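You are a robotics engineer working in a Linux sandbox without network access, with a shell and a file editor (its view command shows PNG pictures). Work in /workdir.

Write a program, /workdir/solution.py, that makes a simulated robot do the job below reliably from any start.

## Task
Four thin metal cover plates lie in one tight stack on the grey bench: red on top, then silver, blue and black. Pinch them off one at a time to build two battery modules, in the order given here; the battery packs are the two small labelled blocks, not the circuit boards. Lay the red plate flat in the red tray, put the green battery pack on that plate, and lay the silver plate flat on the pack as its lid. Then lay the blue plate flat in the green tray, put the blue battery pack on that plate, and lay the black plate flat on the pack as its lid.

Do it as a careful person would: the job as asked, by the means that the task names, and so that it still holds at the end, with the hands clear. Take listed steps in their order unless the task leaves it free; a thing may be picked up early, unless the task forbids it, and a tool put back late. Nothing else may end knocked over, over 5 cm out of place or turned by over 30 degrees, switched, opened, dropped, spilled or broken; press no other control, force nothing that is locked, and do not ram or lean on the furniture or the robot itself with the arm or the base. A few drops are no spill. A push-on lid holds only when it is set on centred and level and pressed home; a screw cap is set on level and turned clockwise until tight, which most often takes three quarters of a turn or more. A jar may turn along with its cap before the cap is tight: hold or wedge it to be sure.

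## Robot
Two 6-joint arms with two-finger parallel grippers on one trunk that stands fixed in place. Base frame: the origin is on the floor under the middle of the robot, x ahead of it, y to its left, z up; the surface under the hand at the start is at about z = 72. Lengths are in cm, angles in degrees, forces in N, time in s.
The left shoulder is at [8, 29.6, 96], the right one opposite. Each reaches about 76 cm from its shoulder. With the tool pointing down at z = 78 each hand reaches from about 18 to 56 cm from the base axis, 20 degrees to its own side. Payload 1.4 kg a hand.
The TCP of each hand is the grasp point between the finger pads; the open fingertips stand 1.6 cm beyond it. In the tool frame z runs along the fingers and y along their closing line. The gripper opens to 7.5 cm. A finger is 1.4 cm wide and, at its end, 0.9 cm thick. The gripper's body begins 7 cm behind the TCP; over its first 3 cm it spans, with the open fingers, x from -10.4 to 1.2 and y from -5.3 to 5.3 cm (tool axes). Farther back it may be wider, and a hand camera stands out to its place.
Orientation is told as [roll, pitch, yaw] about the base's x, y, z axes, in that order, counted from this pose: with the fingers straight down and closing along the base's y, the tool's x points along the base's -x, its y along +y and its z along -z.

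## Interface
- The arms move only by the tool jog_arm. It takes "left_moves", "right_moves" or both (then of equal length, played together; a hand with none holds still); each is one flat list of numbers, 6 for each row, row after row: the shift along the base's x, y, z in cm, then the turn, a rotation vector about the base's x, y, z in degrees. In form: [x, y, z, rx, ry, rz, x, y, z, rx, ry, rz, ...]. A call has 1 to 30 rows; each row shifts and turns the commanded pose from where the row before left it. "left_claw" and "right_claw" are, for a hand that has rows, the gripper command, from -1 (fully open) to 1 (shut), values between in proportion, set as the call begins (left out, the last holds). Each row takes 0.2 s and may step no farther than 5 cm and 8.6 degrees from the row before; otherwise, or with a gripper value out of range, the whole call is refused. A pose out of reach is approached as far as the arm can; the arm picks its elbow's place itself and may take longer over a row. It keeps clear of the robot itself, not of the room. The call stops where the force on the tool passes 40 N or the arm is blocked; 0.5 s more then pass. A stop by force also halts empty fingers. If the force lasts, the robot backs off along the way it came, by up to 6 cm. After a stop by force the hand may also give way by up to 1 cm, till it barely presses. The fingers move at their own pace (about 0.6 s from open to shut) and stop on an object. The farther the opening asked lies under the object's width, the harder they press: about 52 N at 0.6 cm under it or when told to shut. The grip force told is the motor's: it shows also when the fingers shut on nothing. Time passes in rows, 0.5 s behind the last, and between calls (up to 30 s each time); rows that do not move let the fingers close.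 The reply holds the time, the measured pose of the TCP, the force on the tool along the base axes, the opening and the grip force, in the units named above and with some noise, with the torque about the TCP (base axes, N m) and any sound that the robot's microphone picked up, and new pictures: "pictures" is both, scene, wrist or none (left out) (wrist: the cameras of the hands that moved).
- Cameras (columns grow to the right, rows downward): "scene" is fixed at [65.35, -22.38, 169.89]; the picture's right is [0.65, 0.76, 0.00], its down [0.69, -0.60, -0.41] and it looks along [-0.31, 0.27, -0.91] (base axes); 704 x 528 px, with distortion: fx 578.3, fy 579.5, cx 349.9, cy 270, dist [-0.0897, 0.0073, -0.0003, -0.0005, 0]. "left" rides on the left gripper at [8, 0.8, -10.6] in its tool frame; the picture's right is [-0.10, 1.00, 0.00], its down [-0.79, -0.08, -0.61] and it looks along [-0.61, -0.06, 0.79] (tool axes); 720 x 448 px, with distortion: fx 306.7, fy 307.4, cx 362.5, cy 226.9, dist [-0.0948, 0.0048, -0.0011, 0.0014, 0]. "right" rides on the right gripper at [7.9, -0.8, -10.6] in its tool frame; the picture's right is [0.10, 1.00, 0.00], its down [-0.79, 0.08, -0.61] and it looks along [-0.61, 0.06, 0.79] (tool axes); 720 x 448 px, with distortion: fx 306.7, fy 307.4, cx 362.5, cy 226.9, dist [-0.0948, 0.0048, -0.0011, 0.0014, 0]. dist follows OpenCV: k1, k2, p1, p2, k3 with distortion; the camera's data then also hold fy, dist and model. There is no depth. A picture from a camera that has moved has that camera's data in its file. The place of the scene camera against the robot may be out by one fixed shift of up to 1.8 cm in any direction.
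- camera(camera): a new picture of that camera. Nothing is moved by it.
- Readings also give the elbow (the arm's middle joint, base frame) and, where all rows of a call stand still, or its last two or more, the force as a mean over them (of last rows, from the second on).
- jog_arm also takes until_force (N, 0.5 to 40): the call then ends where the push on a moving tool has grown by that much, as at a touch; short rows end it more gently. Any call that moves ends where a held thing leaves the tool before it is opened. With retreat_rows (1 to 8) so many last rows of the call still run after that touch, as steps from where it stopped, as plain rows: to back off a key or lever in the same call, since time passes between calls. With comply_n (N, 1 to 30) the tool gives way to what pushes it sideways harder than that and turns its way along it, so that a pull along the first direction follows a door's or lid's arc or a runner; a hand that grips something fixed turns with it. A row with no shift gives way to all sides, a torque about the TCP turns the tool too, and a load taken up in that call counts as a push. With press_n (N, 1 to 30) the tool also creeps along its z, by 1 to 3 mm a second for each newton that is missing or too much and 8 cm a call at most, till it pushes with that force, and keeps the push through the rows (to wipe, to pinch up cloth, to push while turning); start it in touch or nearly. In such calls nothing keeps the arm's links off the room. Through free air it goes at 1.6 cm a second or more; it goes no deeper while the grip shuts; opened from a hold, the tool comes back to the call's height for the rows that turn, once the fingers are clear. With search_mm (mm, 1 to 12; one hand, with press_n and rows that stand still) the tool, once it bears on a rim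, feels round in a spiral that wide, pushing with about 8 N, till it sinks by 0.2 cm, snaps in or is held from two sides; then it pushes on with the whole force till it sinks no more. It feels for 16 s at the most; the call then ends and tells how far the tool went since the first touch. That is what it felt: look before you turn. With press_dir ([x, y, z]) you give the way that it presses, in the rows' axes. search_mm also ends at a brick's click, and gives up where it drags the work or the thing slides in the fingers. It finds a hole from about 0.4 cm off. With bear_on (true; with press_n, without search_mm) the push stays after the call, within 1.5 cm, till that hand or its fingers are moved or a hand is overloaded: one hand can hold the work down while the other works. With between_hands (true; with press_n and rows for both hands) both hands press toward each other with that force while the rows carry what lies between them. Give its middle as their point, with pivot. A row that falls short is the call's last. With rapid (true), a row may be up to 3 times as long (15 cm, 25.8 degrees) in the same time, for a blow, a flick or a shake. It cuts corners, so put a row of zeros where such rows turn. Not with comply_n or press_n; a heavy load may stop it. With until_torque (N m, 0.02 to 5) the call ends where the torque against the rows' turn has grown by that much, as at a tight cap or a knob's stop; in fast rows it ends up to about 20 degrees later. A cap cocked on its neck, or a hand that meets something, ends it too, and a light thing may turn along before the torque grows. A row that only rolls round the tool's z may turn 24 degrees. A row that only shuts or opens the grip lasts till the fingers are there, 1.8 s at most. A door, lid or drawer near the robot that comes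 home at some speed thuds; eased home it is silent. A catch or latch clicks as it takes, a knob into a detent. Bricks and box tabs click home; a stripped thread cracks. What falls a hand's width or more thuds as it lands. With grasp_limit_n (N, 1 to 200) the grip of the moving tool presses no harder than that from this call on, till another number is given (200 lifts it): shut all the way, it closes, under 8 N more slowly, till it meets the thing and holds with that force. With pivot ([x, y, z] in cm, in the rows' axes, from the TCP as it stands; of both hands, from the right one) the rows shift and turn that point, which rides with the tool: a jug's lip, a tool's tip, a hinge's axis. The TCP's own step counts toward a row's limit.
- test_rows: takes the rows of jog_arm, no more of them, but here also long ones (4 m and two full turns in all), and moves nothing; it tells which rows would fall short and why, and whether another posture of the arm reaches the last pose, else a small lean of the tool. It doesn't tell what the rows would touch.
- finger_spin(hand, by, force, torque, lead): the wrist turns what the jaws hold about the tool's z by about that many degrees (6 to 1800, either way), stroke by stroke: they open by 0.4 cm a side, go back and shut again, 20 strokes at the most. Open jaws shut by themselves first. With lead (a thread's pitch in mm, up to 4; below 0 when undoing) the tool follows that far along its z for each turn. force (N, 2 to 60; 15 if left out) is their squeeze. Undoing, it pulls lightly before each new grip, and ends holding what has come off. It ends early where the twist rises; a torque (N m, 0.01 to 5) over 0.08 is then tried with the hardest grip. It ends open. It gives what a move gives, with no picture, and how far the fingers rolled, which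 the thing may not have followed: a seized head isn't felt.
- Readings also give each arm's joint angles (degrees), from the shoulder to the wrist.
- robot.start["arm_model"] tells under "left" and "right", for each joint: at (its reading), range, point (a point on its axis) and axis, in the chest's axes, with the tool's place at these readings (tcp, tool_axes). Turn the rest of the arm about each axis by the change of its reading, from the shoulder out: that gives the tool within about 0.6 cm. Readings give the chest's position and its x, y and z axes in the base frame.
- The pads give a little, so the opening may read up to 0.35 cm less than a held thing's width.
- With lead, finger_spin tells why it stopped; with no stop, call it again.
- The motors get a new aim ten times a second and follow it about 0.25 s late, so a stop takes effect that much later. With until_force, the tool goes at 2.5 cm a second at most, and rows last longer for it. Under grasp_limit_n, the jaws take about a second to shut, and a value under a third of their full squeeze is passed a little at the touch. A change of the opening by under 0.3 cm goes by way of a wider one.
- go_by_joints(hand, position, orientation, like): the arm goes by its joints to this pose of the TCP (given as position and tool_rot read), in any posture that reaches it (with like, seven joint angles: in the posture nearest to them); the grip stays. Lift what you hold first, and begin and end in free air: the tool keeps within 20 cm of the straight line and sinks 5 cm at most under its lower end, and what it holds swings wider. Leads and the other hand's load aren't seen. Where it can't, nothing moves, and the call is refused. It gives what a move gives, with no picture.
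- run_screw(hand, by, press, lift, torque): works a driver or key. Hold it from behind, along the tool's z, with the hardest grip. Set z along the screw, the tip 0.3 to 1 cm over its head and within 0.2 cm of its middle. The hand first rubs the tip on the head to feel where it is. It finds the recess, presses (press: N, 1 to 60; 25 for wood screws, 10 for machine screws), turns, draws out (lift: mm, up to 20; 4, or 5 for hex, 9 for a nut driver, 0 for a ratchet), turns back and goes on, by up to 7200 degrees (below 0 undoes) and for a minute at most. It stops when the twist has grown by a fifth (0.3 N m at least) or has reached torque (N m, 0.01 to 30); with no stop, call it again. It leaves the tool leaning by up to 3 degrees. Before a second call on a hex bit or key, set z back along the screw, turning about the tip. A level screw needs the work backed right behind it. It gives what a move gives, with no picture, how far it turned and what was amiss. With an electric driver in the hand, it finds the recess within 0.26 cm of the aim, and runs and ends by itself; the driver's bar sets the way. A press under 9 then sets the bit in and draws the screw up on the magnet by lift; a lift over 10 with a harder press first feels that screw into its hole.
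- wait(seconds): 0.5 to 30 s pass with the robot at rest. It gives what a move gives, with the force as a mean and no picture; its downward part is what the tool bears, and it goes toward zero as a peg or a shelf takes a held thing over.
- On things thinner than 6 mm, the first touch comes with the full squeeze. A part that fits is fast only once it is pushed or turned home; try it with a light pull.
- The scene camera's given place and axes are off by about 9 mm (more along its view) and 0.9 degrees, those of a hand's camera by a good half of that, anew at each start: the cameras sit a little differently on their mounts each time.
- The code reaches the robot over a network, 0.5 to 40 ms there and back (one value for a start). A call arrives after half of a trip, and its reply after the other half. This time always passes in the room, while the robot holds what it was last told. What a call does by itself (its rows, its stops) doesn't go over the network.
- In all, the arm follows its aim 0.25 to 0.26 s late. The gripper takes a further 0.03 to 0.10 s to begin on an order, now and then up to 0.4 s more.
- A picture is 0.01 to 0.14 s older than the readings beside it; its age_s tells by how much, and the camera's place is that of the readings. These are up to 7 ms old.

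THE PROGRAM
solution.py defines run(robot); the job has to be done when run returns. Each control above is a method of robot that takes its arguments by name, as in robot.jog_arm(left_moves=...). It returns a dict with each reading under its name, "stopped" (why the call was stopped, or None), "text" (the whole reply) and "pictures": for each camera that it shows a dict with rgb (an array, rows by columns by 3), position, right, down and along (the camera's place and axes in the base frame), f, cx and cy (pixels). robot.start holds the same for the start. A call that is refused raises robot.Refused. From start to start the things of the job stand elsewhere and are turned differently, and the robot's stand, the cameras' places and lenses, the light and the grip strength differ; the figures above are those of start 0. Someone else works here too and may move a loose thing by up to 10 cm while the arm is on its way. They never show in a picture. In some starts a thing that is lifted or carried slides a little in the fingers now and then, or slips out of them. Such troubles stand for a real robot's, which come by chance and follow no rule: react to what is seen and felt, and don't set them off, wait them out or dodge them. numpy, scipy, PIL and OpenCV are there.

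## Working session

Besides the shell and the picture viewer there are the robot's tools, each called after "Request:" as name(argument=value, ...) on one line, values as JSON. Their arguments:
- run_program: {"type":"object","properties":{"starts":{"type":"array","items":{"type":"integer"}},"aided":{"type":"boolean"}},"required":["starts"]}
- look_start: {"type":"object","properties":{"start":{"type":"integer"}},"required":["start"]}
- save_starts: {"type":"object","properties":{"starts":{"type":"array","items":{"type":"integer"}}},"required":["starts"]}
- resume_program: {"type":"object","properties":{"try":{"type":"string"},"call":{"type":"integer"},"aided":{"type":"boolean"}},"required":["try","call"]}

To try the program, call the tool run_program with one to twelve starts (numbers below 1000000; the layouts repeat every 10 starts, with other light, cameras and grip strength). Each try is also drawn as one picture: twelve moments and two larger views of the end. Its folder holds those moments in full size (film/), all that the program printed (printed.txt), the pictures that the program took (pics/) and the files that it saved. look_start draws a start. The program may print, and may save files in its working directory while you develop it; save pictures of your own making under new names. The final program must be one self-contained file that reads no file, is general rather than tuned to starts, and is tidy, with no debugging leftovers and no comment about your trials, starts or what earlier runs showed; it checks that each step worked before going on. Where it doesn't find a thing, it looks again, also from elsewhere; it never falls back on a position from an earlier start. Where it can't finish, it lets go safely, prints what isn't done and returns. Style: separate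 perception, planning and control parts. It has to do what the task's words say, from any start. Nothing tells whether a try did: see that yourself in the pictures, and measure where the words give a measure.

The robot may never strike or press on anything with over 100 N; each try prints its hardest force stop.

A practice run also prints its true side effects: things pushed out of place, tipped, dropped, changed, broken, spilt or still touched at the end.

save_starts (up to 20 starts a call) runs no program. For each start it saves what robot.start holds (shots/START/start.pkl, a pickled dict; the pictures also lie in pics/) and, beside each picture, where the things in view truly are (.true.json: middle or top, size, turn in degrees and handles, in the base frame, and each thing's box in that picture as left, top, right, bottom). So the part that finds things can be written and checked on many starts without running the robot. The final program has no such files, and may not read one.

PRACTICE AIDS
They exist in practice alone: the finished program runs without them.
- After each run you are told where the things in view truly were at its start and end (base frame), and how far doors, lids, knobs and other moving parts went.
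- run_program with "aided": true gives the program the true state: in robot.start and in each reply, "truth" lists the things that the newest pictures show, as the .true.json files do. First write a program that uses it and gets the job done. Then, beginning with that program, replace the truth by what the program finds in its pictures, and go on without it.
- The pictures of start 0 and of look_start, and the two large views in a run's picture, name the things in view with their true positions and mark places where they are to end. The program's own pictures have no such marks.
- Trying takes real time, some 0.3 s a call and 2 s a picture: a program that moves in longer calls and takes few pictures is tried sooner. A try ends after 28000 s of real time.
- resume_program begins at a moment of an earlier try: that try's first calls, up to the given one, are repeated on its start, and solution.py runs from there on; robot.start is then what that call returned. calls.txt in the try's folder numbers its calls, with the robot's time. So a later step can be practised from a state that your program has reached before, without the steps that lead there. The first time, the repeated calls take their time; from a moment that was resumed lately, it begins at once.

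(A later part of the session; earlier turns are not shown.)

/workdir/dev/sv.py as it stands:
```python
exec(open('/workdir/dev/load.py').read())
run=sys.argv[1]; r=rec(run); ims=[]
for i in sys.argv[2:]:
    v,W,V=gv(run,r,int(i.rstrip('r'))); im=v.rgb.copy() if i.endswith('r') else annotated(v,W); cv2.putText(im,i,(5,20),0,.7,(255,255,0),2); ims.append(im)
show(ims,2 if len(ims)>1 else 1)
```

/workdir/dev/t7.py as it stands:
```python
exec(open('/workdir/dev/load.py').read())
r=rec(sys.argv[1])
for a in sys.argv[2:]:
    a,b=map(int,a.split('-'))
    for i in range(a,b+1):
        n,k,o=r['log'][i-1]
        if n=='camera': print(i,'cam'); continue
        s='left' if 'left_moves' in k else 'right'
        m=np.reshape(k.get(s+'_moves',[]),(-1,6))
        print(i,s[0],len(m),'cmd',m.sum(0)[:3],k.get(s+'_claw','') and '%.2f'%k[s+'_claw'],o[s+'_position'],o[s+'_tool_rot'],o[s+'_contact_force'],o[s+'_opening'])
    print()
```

```bash
cd /workdir; python3 dev/t7.py 017_start5 109-117 123-130; grep -v '^  look\|give\|module cpu' runs/017_start12/out.txt | cut -c1-150 | sed 's/    track /  tr /; s/the //g' | awk '!/tr .* True vis .* sup (0\.9|1\.0)/ || /tilt [1-9]|\/[1-9]/' | cut -c1-130 | sed -n '8,125p'
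```

```text
109 cam
110 l 5 cmd [-0.16  0.98 -1.29]  [41.76, 7.11, 79.17] [-1.9, 1.9, -2.1] [0.3, -0.4, 1.1] 0.69
111 cam
112 l 7 cmd [-0.14  0.04 -2.51]  [41.63, 7.24, 76.66] [-1.5, 2.1, -2.1] [0.1, -0.3, 2.2] 0.69
113 l 2 cmd [-0.24  0.13 -0.54]  [41.5, 7.31, 76.35] [-1.3, 2.5, -2.1] [-0.5, 0.4, 3.5] 0.69
114 l 2 cmd [-0.25  0.14 -0.54]  [41.49, 7.34, 76.32] [-1.4, 2.7, -2.1] [-3.4, 1.6, 4.5] 0.69
115 l 11 cmd [-0.34 -2.88  0.54]  [40.95, 5.28, 76.39] [-0.8, 3.7, -2.1] [-4.1, 4.3, 3.9] 0.67
116 l 3 cmd [ 0.75 -0.47  1.84]  [41.19, 4.85, 76.62] [-1.3, 2.8, -2.2] [7.2, -5.0, -2.7] 0.69
117 l 10 cmd [-0.14  0.86  4.76]  [40.93, 5.36, 81.1] [-0.6, 3.9, -2.0] [-0.9, -0.2, -0.5] 0.69

123 l 8 cmd [-2.87  2.44 -2.47]  [41.49, 4.79, 79.62] [-2.3, 3.7, -7.3] [4.6, -3.0, -0.1] 7.49
124 l 1 cmd [0. 0. 0.] -0.71 [41.46, 4.81, 79.6] [-2.2, 3.8, -7.3] [4.9, -3.7, 0.5] 6.39
125 cam
126 l 6 cmd [-0.46  0.16 -3.14]  [41.42, 4.77, 77.64] [-2.2, 3.7, -7.4] [0.4, 0.2, 2.1] 6.39
127 cam
128 l 7 cmd [-0.07  0.04 -2.59]  [41.35, 4.8, 74.99] [-2.2, 3.8, -7.4] [-0.3, 0.2, 1.9] 6.39
129 l 1 cmd [0. 0. 0.] 0.12 [41.03, 4.99, 74.43] [-2.2, 4.0, -7.4] [-1.8, 1.0, -0.3] 3.7
130 l 3 cmd [ 0.51 -0.31  1.18]  [41.32, 4.86, 74.58] [-2.3, 3.4, -7.3] [4.9, -2.6, -2.9] 3.7

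    seek red tray False cpu 0.2  
  tr green tray False vis 0.72 sup 0.49 sur 6 err [-0.25 -0.19  0.05] yaw 1 tilt 0/0
    seek green tray True cpu 0.3 merit 0.87 vis 0.72 at [ 48.46 -13.76  72.  ] err [ 1.31 -0.45  0.05] yaw 2 tilt 0/0
 TAKE red plate n26 t68 right shallow cost 0.6 [  0.    0.    0.1   0.    0.  180. ]
  felt -0.59 deeper 0.00 [ 0.    0.   -0.59 -0.22  0.    0.  ]
  pinch True n54 t116 [ 0.03 -0.16 -0.   -0.19 -0.07 -0.15] 4.93 14.8
FORCED DROP of red plate at n61 [ 53.25 -12.42  76.75]
  let go n61 t124 
 FIND red plate n62 [ 43.75  62.75 -21.92  -2.92]
    seek red plate True cpu 1.0 merit 0.80 vis 0.64 at [ 52.33 -21.01  73.85] err [0.03 0.67 0.05] yaw 1 tilt 16/18
  tr red plate True vis 0.83 sup 1.00 sur 5 err [ 0.02  0.57 -0.05] yaw 1 tilt 15/18
 TAKE red plate n68 t138 right deep cost 0.0 [  0.     0.    -0.45   0.     0.   180.  ]
  tr red plate True vis 1.00 sup 1.00 sur 4 err [-0.07  0.57 -0.06] yaw 1 tilt 17/18
  tr red plate True vis 1.00 sup 1.00 sur 0 err [-0.09  0.58 -0.05] yaw 1 tilt 17/18
  clasp True n77 t174 [ 0.17 -0.12 -0.69 -0.1   0.04  0.03] 4.89 30.6
FORCED DROP of red plate at n81 [40.46  8.32 75.46]
  let go n81 t181 
 FIND red plate n82 [30.96 49.96 -1.18 17.82]
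    seek red plate True cpu 1.2 merit 0.94 vis 1.00 at [40.6   7.78 73.49] err [-0.51  0.5  -0.1 ] yaw 1 tilt 14/16
  tr red plate False vis 1.00 sup 0.36 sur 1 err [-0.6   0.41 -0.08] yaw 1 tilt 14/16
    seek red plate True cpu 1.4 merit 0.94 vis 1.00 at [40.71  7.88 73.51] err [-0.39  0.6  -0.02] yaw 1 tilt 15/16
 TAKE red plate n90 t199 left deep cost 0.0 [  0.     0.    -0.45   0.     0.   180.  ]
  tr red plate True vis 1.00 sup 1.00 sur 4 err [-0.53  0.54 -0.02] yaw 1 tilt 16/16
  tr green tray True vis 0.40 sup 0.78 sur 0 err [-0.29  0.49  0.06] yaw 1 tilt 0/0
  tr red plate True vis 1.00 sup 1.00 sur 3 err [-0.59  0.53 -0.06] yaw 1 tilt 16/16
left hand does not settle
DRAG red plate n116 t266 [ 40.53   7.81  73.54 -18.72   5.64 122.38]
  dragplan cpu 1.4 ('left', array([   2.7 ,    0.11,    0.2 ,   18.72,   -5.64, -122.38]), array([-0.28,  1.52, -0.4 ]))
  tr red tray True vis 0.77 sup 0.65 sur 18 err [-0.57  1.06  0.05] yaw 1 tilt 0/0
  tr red plate False  err [0.1  0.49 1.14] yaw -11 tilt 16/0
    seek red plate True cpu 1.3 merit 0.96 vis 0.88 at [39.55  7.73 72.4 ] err [-0.87  0.44 -0.  ] yaw 1 tilt 0/0
red plate has moved
DRAG red plate n123 t281 [ 39.53   7.74  72.4   -0.04   0.03 135.01]
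  dragplan cpu 1.5 ('left', array([   0.33,   -1.2 ,    0.2 ,    0.04,   -0.03, -135.01]), array([0.75, 1.3 , 0.  ]))
  tr red tray True vis 0.78 sup 0.69 sur 17 err [-0.58  1.01  0.05] yaw 1 tilt 0/0
  tr red tray True vis 0.78 sup 0.70 sur 8 err [-0.59  0.97  0.05] yaw 1 tilt 0/0
 FIND red plate n135 [36.27 44.27  5.03 13.03]
    seek red plate True cpu 1.0 merit 1.00 vis 1.00 at [40.23  8.5  72.4 ] err [-0.68  0.41  0.  ] yaw 1 tilt 0/0
  tr red tray False vis 0.55 sup 0.36 sur 9 err [-0.59  0.92  0.06] yaw 1 tilt 0/0
    seek red tray True cpu 0.5 merit 0.83 vis 0.55 at [41.89 12.79 72.  ] err [-0.72  0.3   0.05] yaw 1 tilt 0/0
 TAKE green pack n140 t314 left deep cost 0.0 [  0.     0.     0.65   0.     0.   180.  ]
  clasp True n147 t326 [ 0.01 -0.02  0.42  0.07  0.01 -0.04] 3.73 31.2
FORCED DROP of green pack at n151 [44.66  8.63 77.27]
  let go n151 t332 
 FIND green pack n152 [35.16 54.16 -0.87 18.13]
    seek green pack True cpu 1.4 merit 0.86 vis 0.88 at [43.62 10.07 73.64] err [-0.89 -0.2   0.23] yaw 1 tilt 17/18
  tr green pack True vis 1.00 sup 0.99 sur 7 err [-0.72 -0.02 -0.07] yaw 1 tilt 18/18
 TAKE green pack n157 t342 left deep cost 0.0 [  0.     0.     0.65   0.     0.   180.  ]
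  tr green pack True vis 1.00 sup 0.93 sur 2 err [-0.77 -0.   -0.07] yaw 1 tilt 17/18
  tr green pack True vis 1.00 sup 0.91 sur 5 err [-0.82 -0.   -0.07] yaw 1 tilt 17/18
  clasp True n164 t352 [-0.28 -0.01 -0.07 -0.15  0.15  0.07] 3.75 34.8
FORCED DROP of green pack at n168 [43.37  7.62 77.18]
  let go n168 t357 
 FIND green pack n169 [33.87 52.87 -1.88 17.12]
    seek green pack True cpu 6.8 merit 0.78 vis 0.49 at [41.95 12.4  72.55] err [-0.83 -0.07  0.05] yaw -0 tilt 3/3
  tr green pack True vis 1.00 sup 0.98 sur 3 err [-0.74  0.06  0.04] yaw 0 tilt 3/3
 TAKE green pack n174 t372 left deep cost 0.0 [  0.     0.     0.65   0.     0.   180.  ]
  tr green pack True vis 1.00 sup 0.99 sur 1 err [-0.79  0.05  0.04] yaw 0 tilt 3/3
  tr green pack True vis 1.00 sup 0.90 sur 3 err [-0.77  0.11  0.04] yaw 0 tilt 3/3
  clasp True n181 t383 [-0.12 -0.11 -0.18 -0.13  0.18  0.15] 3.72 31.1
   STOP 184 stopped in row 6 (left hand): held thing left tool; commanded pose is now measured one
left arm stopped: stopped in row 6 (left hand): held thing left tool; commanded pose is now measured one
  let go n184 t389 
 FIND green pack n185 [32.14 51.14 -2.78 16.22]
  tr red tray True vis 0.42 sup 0.78 sur 6 err [-0.46  0.33  0.07] yaw 0 tilt 0/0
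    seek green pack True cpu 1.7 merit 0.92 vis 0.76 at [43.49 11.18 72.5 ] err [-0.86  0.02  0.09] yaw 1 tilt 3/0
  tr green pack True vis 1.00 sup 0.99 sur 4 err [-0.73  0.15  0.08] yaw 1 tilt 3/0
DRAG green pack n190 t398 [ 43.63  11.32  72.48   1.4    3.07 121.78]
  dragplan cpu 0.2 ('left', array([  -0.07,    0.6 ,    2.2 ,   -1.4 ,   -3.07, -121.78]), array([ 1.06,  0.9 , -0.11]))
  tr red tray False vis 0.58 sup 0.54 sur 5 err [-0.45  0.33  0.07] yaw 0 tilt 0/0
    seek red tray True cpu 0.6 merit 0.85 vis 0.58 at [41.49 12.23 72.  ] err [-0.81  0.02  0.05] yaw 0 tilt 0/0
  tr green pack True vis 0.85 sup 0.98 sur 0 err [-1.02 -0.05  0.05] yaw 1 tilt 3/0
  tr green pack True vis 0.79 sup 0.97 sur 0 err [-1.02 -0.04  0.05] yaw 1 tilt 3/0
 FIND green pack n202 [40.39 48.39  8.03 16.03]
    seek green pack True cpu 1.8 merit 1.00 vis 1.00 at [44.12 11.56 72.4 ] err [-0.77 -0.04  0.  ] yaw 1 tilt 0/0
 TAKE green pack n207 t430 left deep cost 0.0 [  0.     0.     0.65   0.     0.   180.  ]
  tr green pack True vis 1.00 sup 0.89 sur 3 err [-0.85  0.03 -0.  ] yaw 1 tilt 0/0
  clasp True n214 t442 [ 0.13  0.15  0.49  0.53 -0.32  0.09] 3.7 31.3
  tr red tray False vis 0.46 sup 0.62 sur 7 err [-0.48  0.16  0.06] yaw 1 tilt 0/0
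    seek red tray True cpu 0.6 merit 0.79 vis 0.45 at [41.17 11.92 72.  ] err [-0.85 -0.07  0.06] yaw 1 tilt 0/0
  let go n222 t455 [ 0.15 -0.06  0.14  0.2  -0.33 -0.03]
  RESULT green pack [-0.08  0.12  0.01 -0.    0.11  0.27]
 TAKE silver plate n227 t461 right shallow cost 0.6 [  0.    0.    0.1   0.    0.  180. ]
  felt -0.75 deeper 0.00 [ 0.    0.   -0.75 -0.05  0.    0.  ]
  pinch True n251 t500 [-0.02 -0.05  0.   -0.1  -0.09 -0.16] 4.92 15.4
FORCED DROP of silver plate at n258 [ 52.02 -12.47  76.91]
  let go n258 t509 [ 23.28  -4.61   3.28  -0.24  -0.33 -25.08]
 FIND silver plate n259 [ 42.52  61.52 -21.97  -2.97]
    seek silver plate True cpu 3.9 merit 0.80 vis 0.60 at [ 51.54 -21.4   73.77] err [-0.27  0.53  0.04] yaw 4 tilt 28/18
  tr silver plate True vis 0.77 sup 1.00 sur 7 err [-0.23  0.14 -0.21] yaw 1 tilt 17/18
 TAKE silver plate n264 t524 right deep cost 0.0 [  0.     0.    -0.45   0.     0.   180.  ]
  tr silver plate True vis 1.00 sup 0.96 sur 2 err [-0.26  0.12 -0.18] yaw 1 tilt 18/18
  tr silver plate True vis 1.00 sup 0.90 sur 0 err [-0.26  0.13 -0.21] yaw 1 tilt 18/18
  clasp True n273 t547 [ 0.21  0.11 -0.5   0.2   0.   -0.18] 4.88 30.2
FORCED DROP of silver plate at n277 [42.06  4.9  75.17]
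  let go n277 t554 [ 3.82  0.11  1.49 -0.7   0.71 -1.62]
 FIND silver plate n278 [32.56 51.56 -4.6  14.4 ]
    seek silver plate True cpu 3.6 merit 0.76 vis 1.00 at [45.6   1.22 72.73] err [-1.06  0.5   0.68] yaw 2 tilt 8/0
  tr silver plate True vis 1.00 sup 0.98 sur 4 err [-0.68  0.23  0.02] yaw 2 tilt 7/0
 TAKE silver plate n286 t578 right shallow cost 3.4 [  1.6   -0.    -0.05   0.     5.4  179.92]
  tr silver plate True vis 0.85 sup 0.79 sur 1 err [-0.65  0.24  0.04] yaw 2 tilt 6/0
  tr silver plate True vis 0.78 sup 0.74 sur 1 err [-0.64  0.24  0.07] yaw 2 tilt 6/0
  tr silver plate True vis 0.59 sup 0.75 sur 2 err [-0.63  0.15  0.08] yaw 2 tilt 5/0
  felt -0.70 deeper 0.00 [-0.   -0.04 -0.7   3.15 -0.    0.  ]
right hand does not settle
DRAG silver plate n325 t664 [ 46.06   0.95  72.08   6.01   2.71 126.58]
  dragplan cpu 3.5 ('right', array([ -1.55,   1.2 ,   0.2 ,   4.71,   6.56, 173.13]), array([-1.43, -0.51, -0.08]))
  tr silver plate True vis 0.79 sup 0.97 sur 1 err [-0.64  0.15  0.09] yaw 2 tilt 5/0
  tr silver plate True vis 0.60 sup 0.97 sur 1 err [-0.63  0.14  0.08] yaw 2 tilt 5/0
 FIND silver plate n340 [40.63 48.63 -3.57  4.43]
    seek silver plate True cpu 1.6 merit 0.86 vis 1.00 at [45.15  0.59 72.  ] err [-0.77  0.07  0.  ] yaw 1 tilt 0/0
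 TAKE silver plate n346 t712 right shallow cost 0.6 [  0.    0.    0.1   0.    0.  180. ]
  tr silver plate True vis 0.70 sup 0.88 sur 1 err [-0.7   0.21 -0.  ] yaw 1 tilt 0/0
  tr silver plate True vis 0.57 sup 0.88 sur 3 err [-0.77  0.12  0.  ] yaw 1 tilt 0/0
  felt -0.54 deeper 0.00 [ 0.   -0.   -0.54  0.25  0.    0.  ]
  pinch True n366 t750 [ 0.12 -0.15 -0.03 -0.2  -0.09  0.02] 4.89 18.7
   STOP 373 stopped in row 6 (right hand): held thing left tool; commanded pose is now measured one
right arm stopped: stopped in row 6 (right hand): held thing left tool; commanded pose is now measured one
```

```bash
cd /workdir; head -32 runs/017_start12/out.txt | cut -c1-150; python3 dev/t7.py 017_start12 95-108
```

```text
  look v0 scene n5 t8 cpu 0.1
    seek the red tray True cpu 0.4 merit 0.91 vis 1.00 at [42.82 14.35 72.  ] err [-0.5   0.92  0.05] yaw 1 tilt 0/0
    seek the green tray True cpu 0.4 merit 1.00 vis 1.00 at [ 46.84 -11.8   72.  ] err [-0.22  1.06  0.05] yaw 1 tilt 0/0
    seek the green pack True cpu 9.2 merit 0.73 vis 0.99 at [42.2 30.3 72. ] err [-0.74  0.91 -0.  ] yaw 1 tilt 0/0
    seek the blue pack True cpu 3.2 merit 0.97 vis 1.00 at [64.26 22.2  72.  ] err [-0.77  1.21  0.  ] yaw 1 tilt 0/0
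    seek the red plate True cpu 4.9 merit 1.05 vis 1.00 at [ 48.9 -25.8  72.6] err [-0.09  1.13 -0.  ] yaw 1 tilt 0/0
    track the green tray True vis 0.46 sup 0.66 sur 0 err [-0.25 -0.19  0.05] yaw 1 tilt 0/0
  look v1 left n7 t32 cpu 0.2
    track the red tray False vis 0.33 sup 0.35 sur 0 err [-0.62 -0.21  0.05] yaw 1 tilt 0/0
    seek the red tray False cpu 0.2  
    track the green tray False vis 0.72 sup 0.49 sur 6 err [-0.25 -0.19  0.05] yaw 1 tilt 0/0
    seek the green tray True cpu 0.3 merit 0.87 vis 0.72 at [ 48.46 -13.76  72.  ] err [ 1.31 -0.45  0.05] yaw 2 tilt 0/0
  look v2 left n9 t35 cpu 0.7
  look v3 left n11 t39 cpu 0.1
  look v4 left n13 t42 cpu 0.1
  look v5 left n15 t45 cpu 0.2
  look v6 right n18 t55 cpu 0.2
  look v7 right n20 t58 cpu 0.2
  look v8 right n22 t60 cpu 0.3
  look v9 right n24 t65 cpu 0.2
  look v10 right n26 t68 cpu 0.2
  module cpu 7.9 [-4.3  0.   0.4  0.  -0.  90. ]
 TAKE the red plate n26 t68 right shallow cost 0.6 [  0.    0.    0.1   0.    0.  180. ]
  look v11 right n29 t80 cpu 0.1
    track the red plate True vis 1.00 sup 1.00 sur 1 err [-0.13  0.63 -0.  ] yaw 1 tilt 0/0
  look v12 right n31 t82 cpu 0.1
    track the red plate True vis 1.00 sup 1.00 sur 1 err [-0.14  0.66 -0.  ] yaw 1 tilt 0/0
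    give 0.04
    give 0.02
    give 0.03
  look v13 right n49 t104 cpu 0.1
    track the red plate True vis 0.93 sup 1.00 sur 1 err [-0.14  0.69 -0.  ] yaw 1 tilt 0/0
95 cam
96 l 10 cmd [ 0.23 -0.13 -2.3 ]  [40.91, 6.92, 74.43] [3.0, -16.7, -56.8] [1.3, -1.1, 5.7] 6.2
97 l 10 cmd [ 0.   -0.03 -0.25]  [40.88, 6.92, 74.41] [3.0, -16.5, -56.8] [-1.2, 1.3, 5.6] 6.2
98 l 10 cmd [ 0.01 -0.02 -0.12]  [41.02, 6.85, 74.38] [3.0, -16.7, -56.8] [-3.9, 3.9, 6.2] 6.2
99 l 10 cmd [-0.01 -0.   -0.08]  [41.0, 6.8, 74.39] [3.0, -16.8, -57.0] [0.8, -0.1, 6.4] 6.2
100 l 10 cmd [-0.01  0.   -0.06]  [41.01, 6.83, 74.39] [3.1, -16.9, -57.0] [-2.2, 2.3, 6.5] 6.2
101 l 10 cmd [-0.01  0.   -0.06]  [41.03, 6.86, 74.36] [3.1, -16.8, -56.9] [-4.1, 4.4, 7.7] 6.2
102 l 10 cmd [-0.01 -0.   -0.06]  [40.99, 6.84, 74.36] [3.0, -16.8, -57.0] [-4.6, 4.3, 8.8] 6.17
103 l 10 cmd [-0.01 -0.   -0.06]  [40.99, 6.81, 74.35] [2.9, -16.7, -56.9] [2.1, 0.8, 8.3] 6.2
104 l 10 cmd [-0.01  0.   -0.06]  [41.01, 6.84, 74.36] [2.9, -16.8, -56.9] [-0.2, 0.2, 8.0] 6.2
105 l 10 cmd [-0.01 -0.   -0.06]  [40.98, 6.83, 74.34] [2.9, -16.8, -56.9] [-3.8, 2.6, 9.8] 6.2
106 l 10 cmd [-0.01  0.   -0.06]  [40.98, 6.83, 74.34] [2.9, -16.7, -56.9] [-6.1, 5.3, 7.9] 6.19
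107 l 10 cmd [-0.01  0.   -0.05]  [40.99, 6.85, 74.34] [2.7, -16.7, -56.9] [-2.5, 3.3, 9.9] 6.19
108 l 10 cmd [-0.01 -0.   -0.05]  [41.0, 6.87, 74.34] [2.7, -16.7, -56.9] [0.0, 1.7, 10.4] 6.19
```

```bash
cd /workdir; python3 dev/sv.py 017_start12 1 2 3 4
```

```text
(no output)
```

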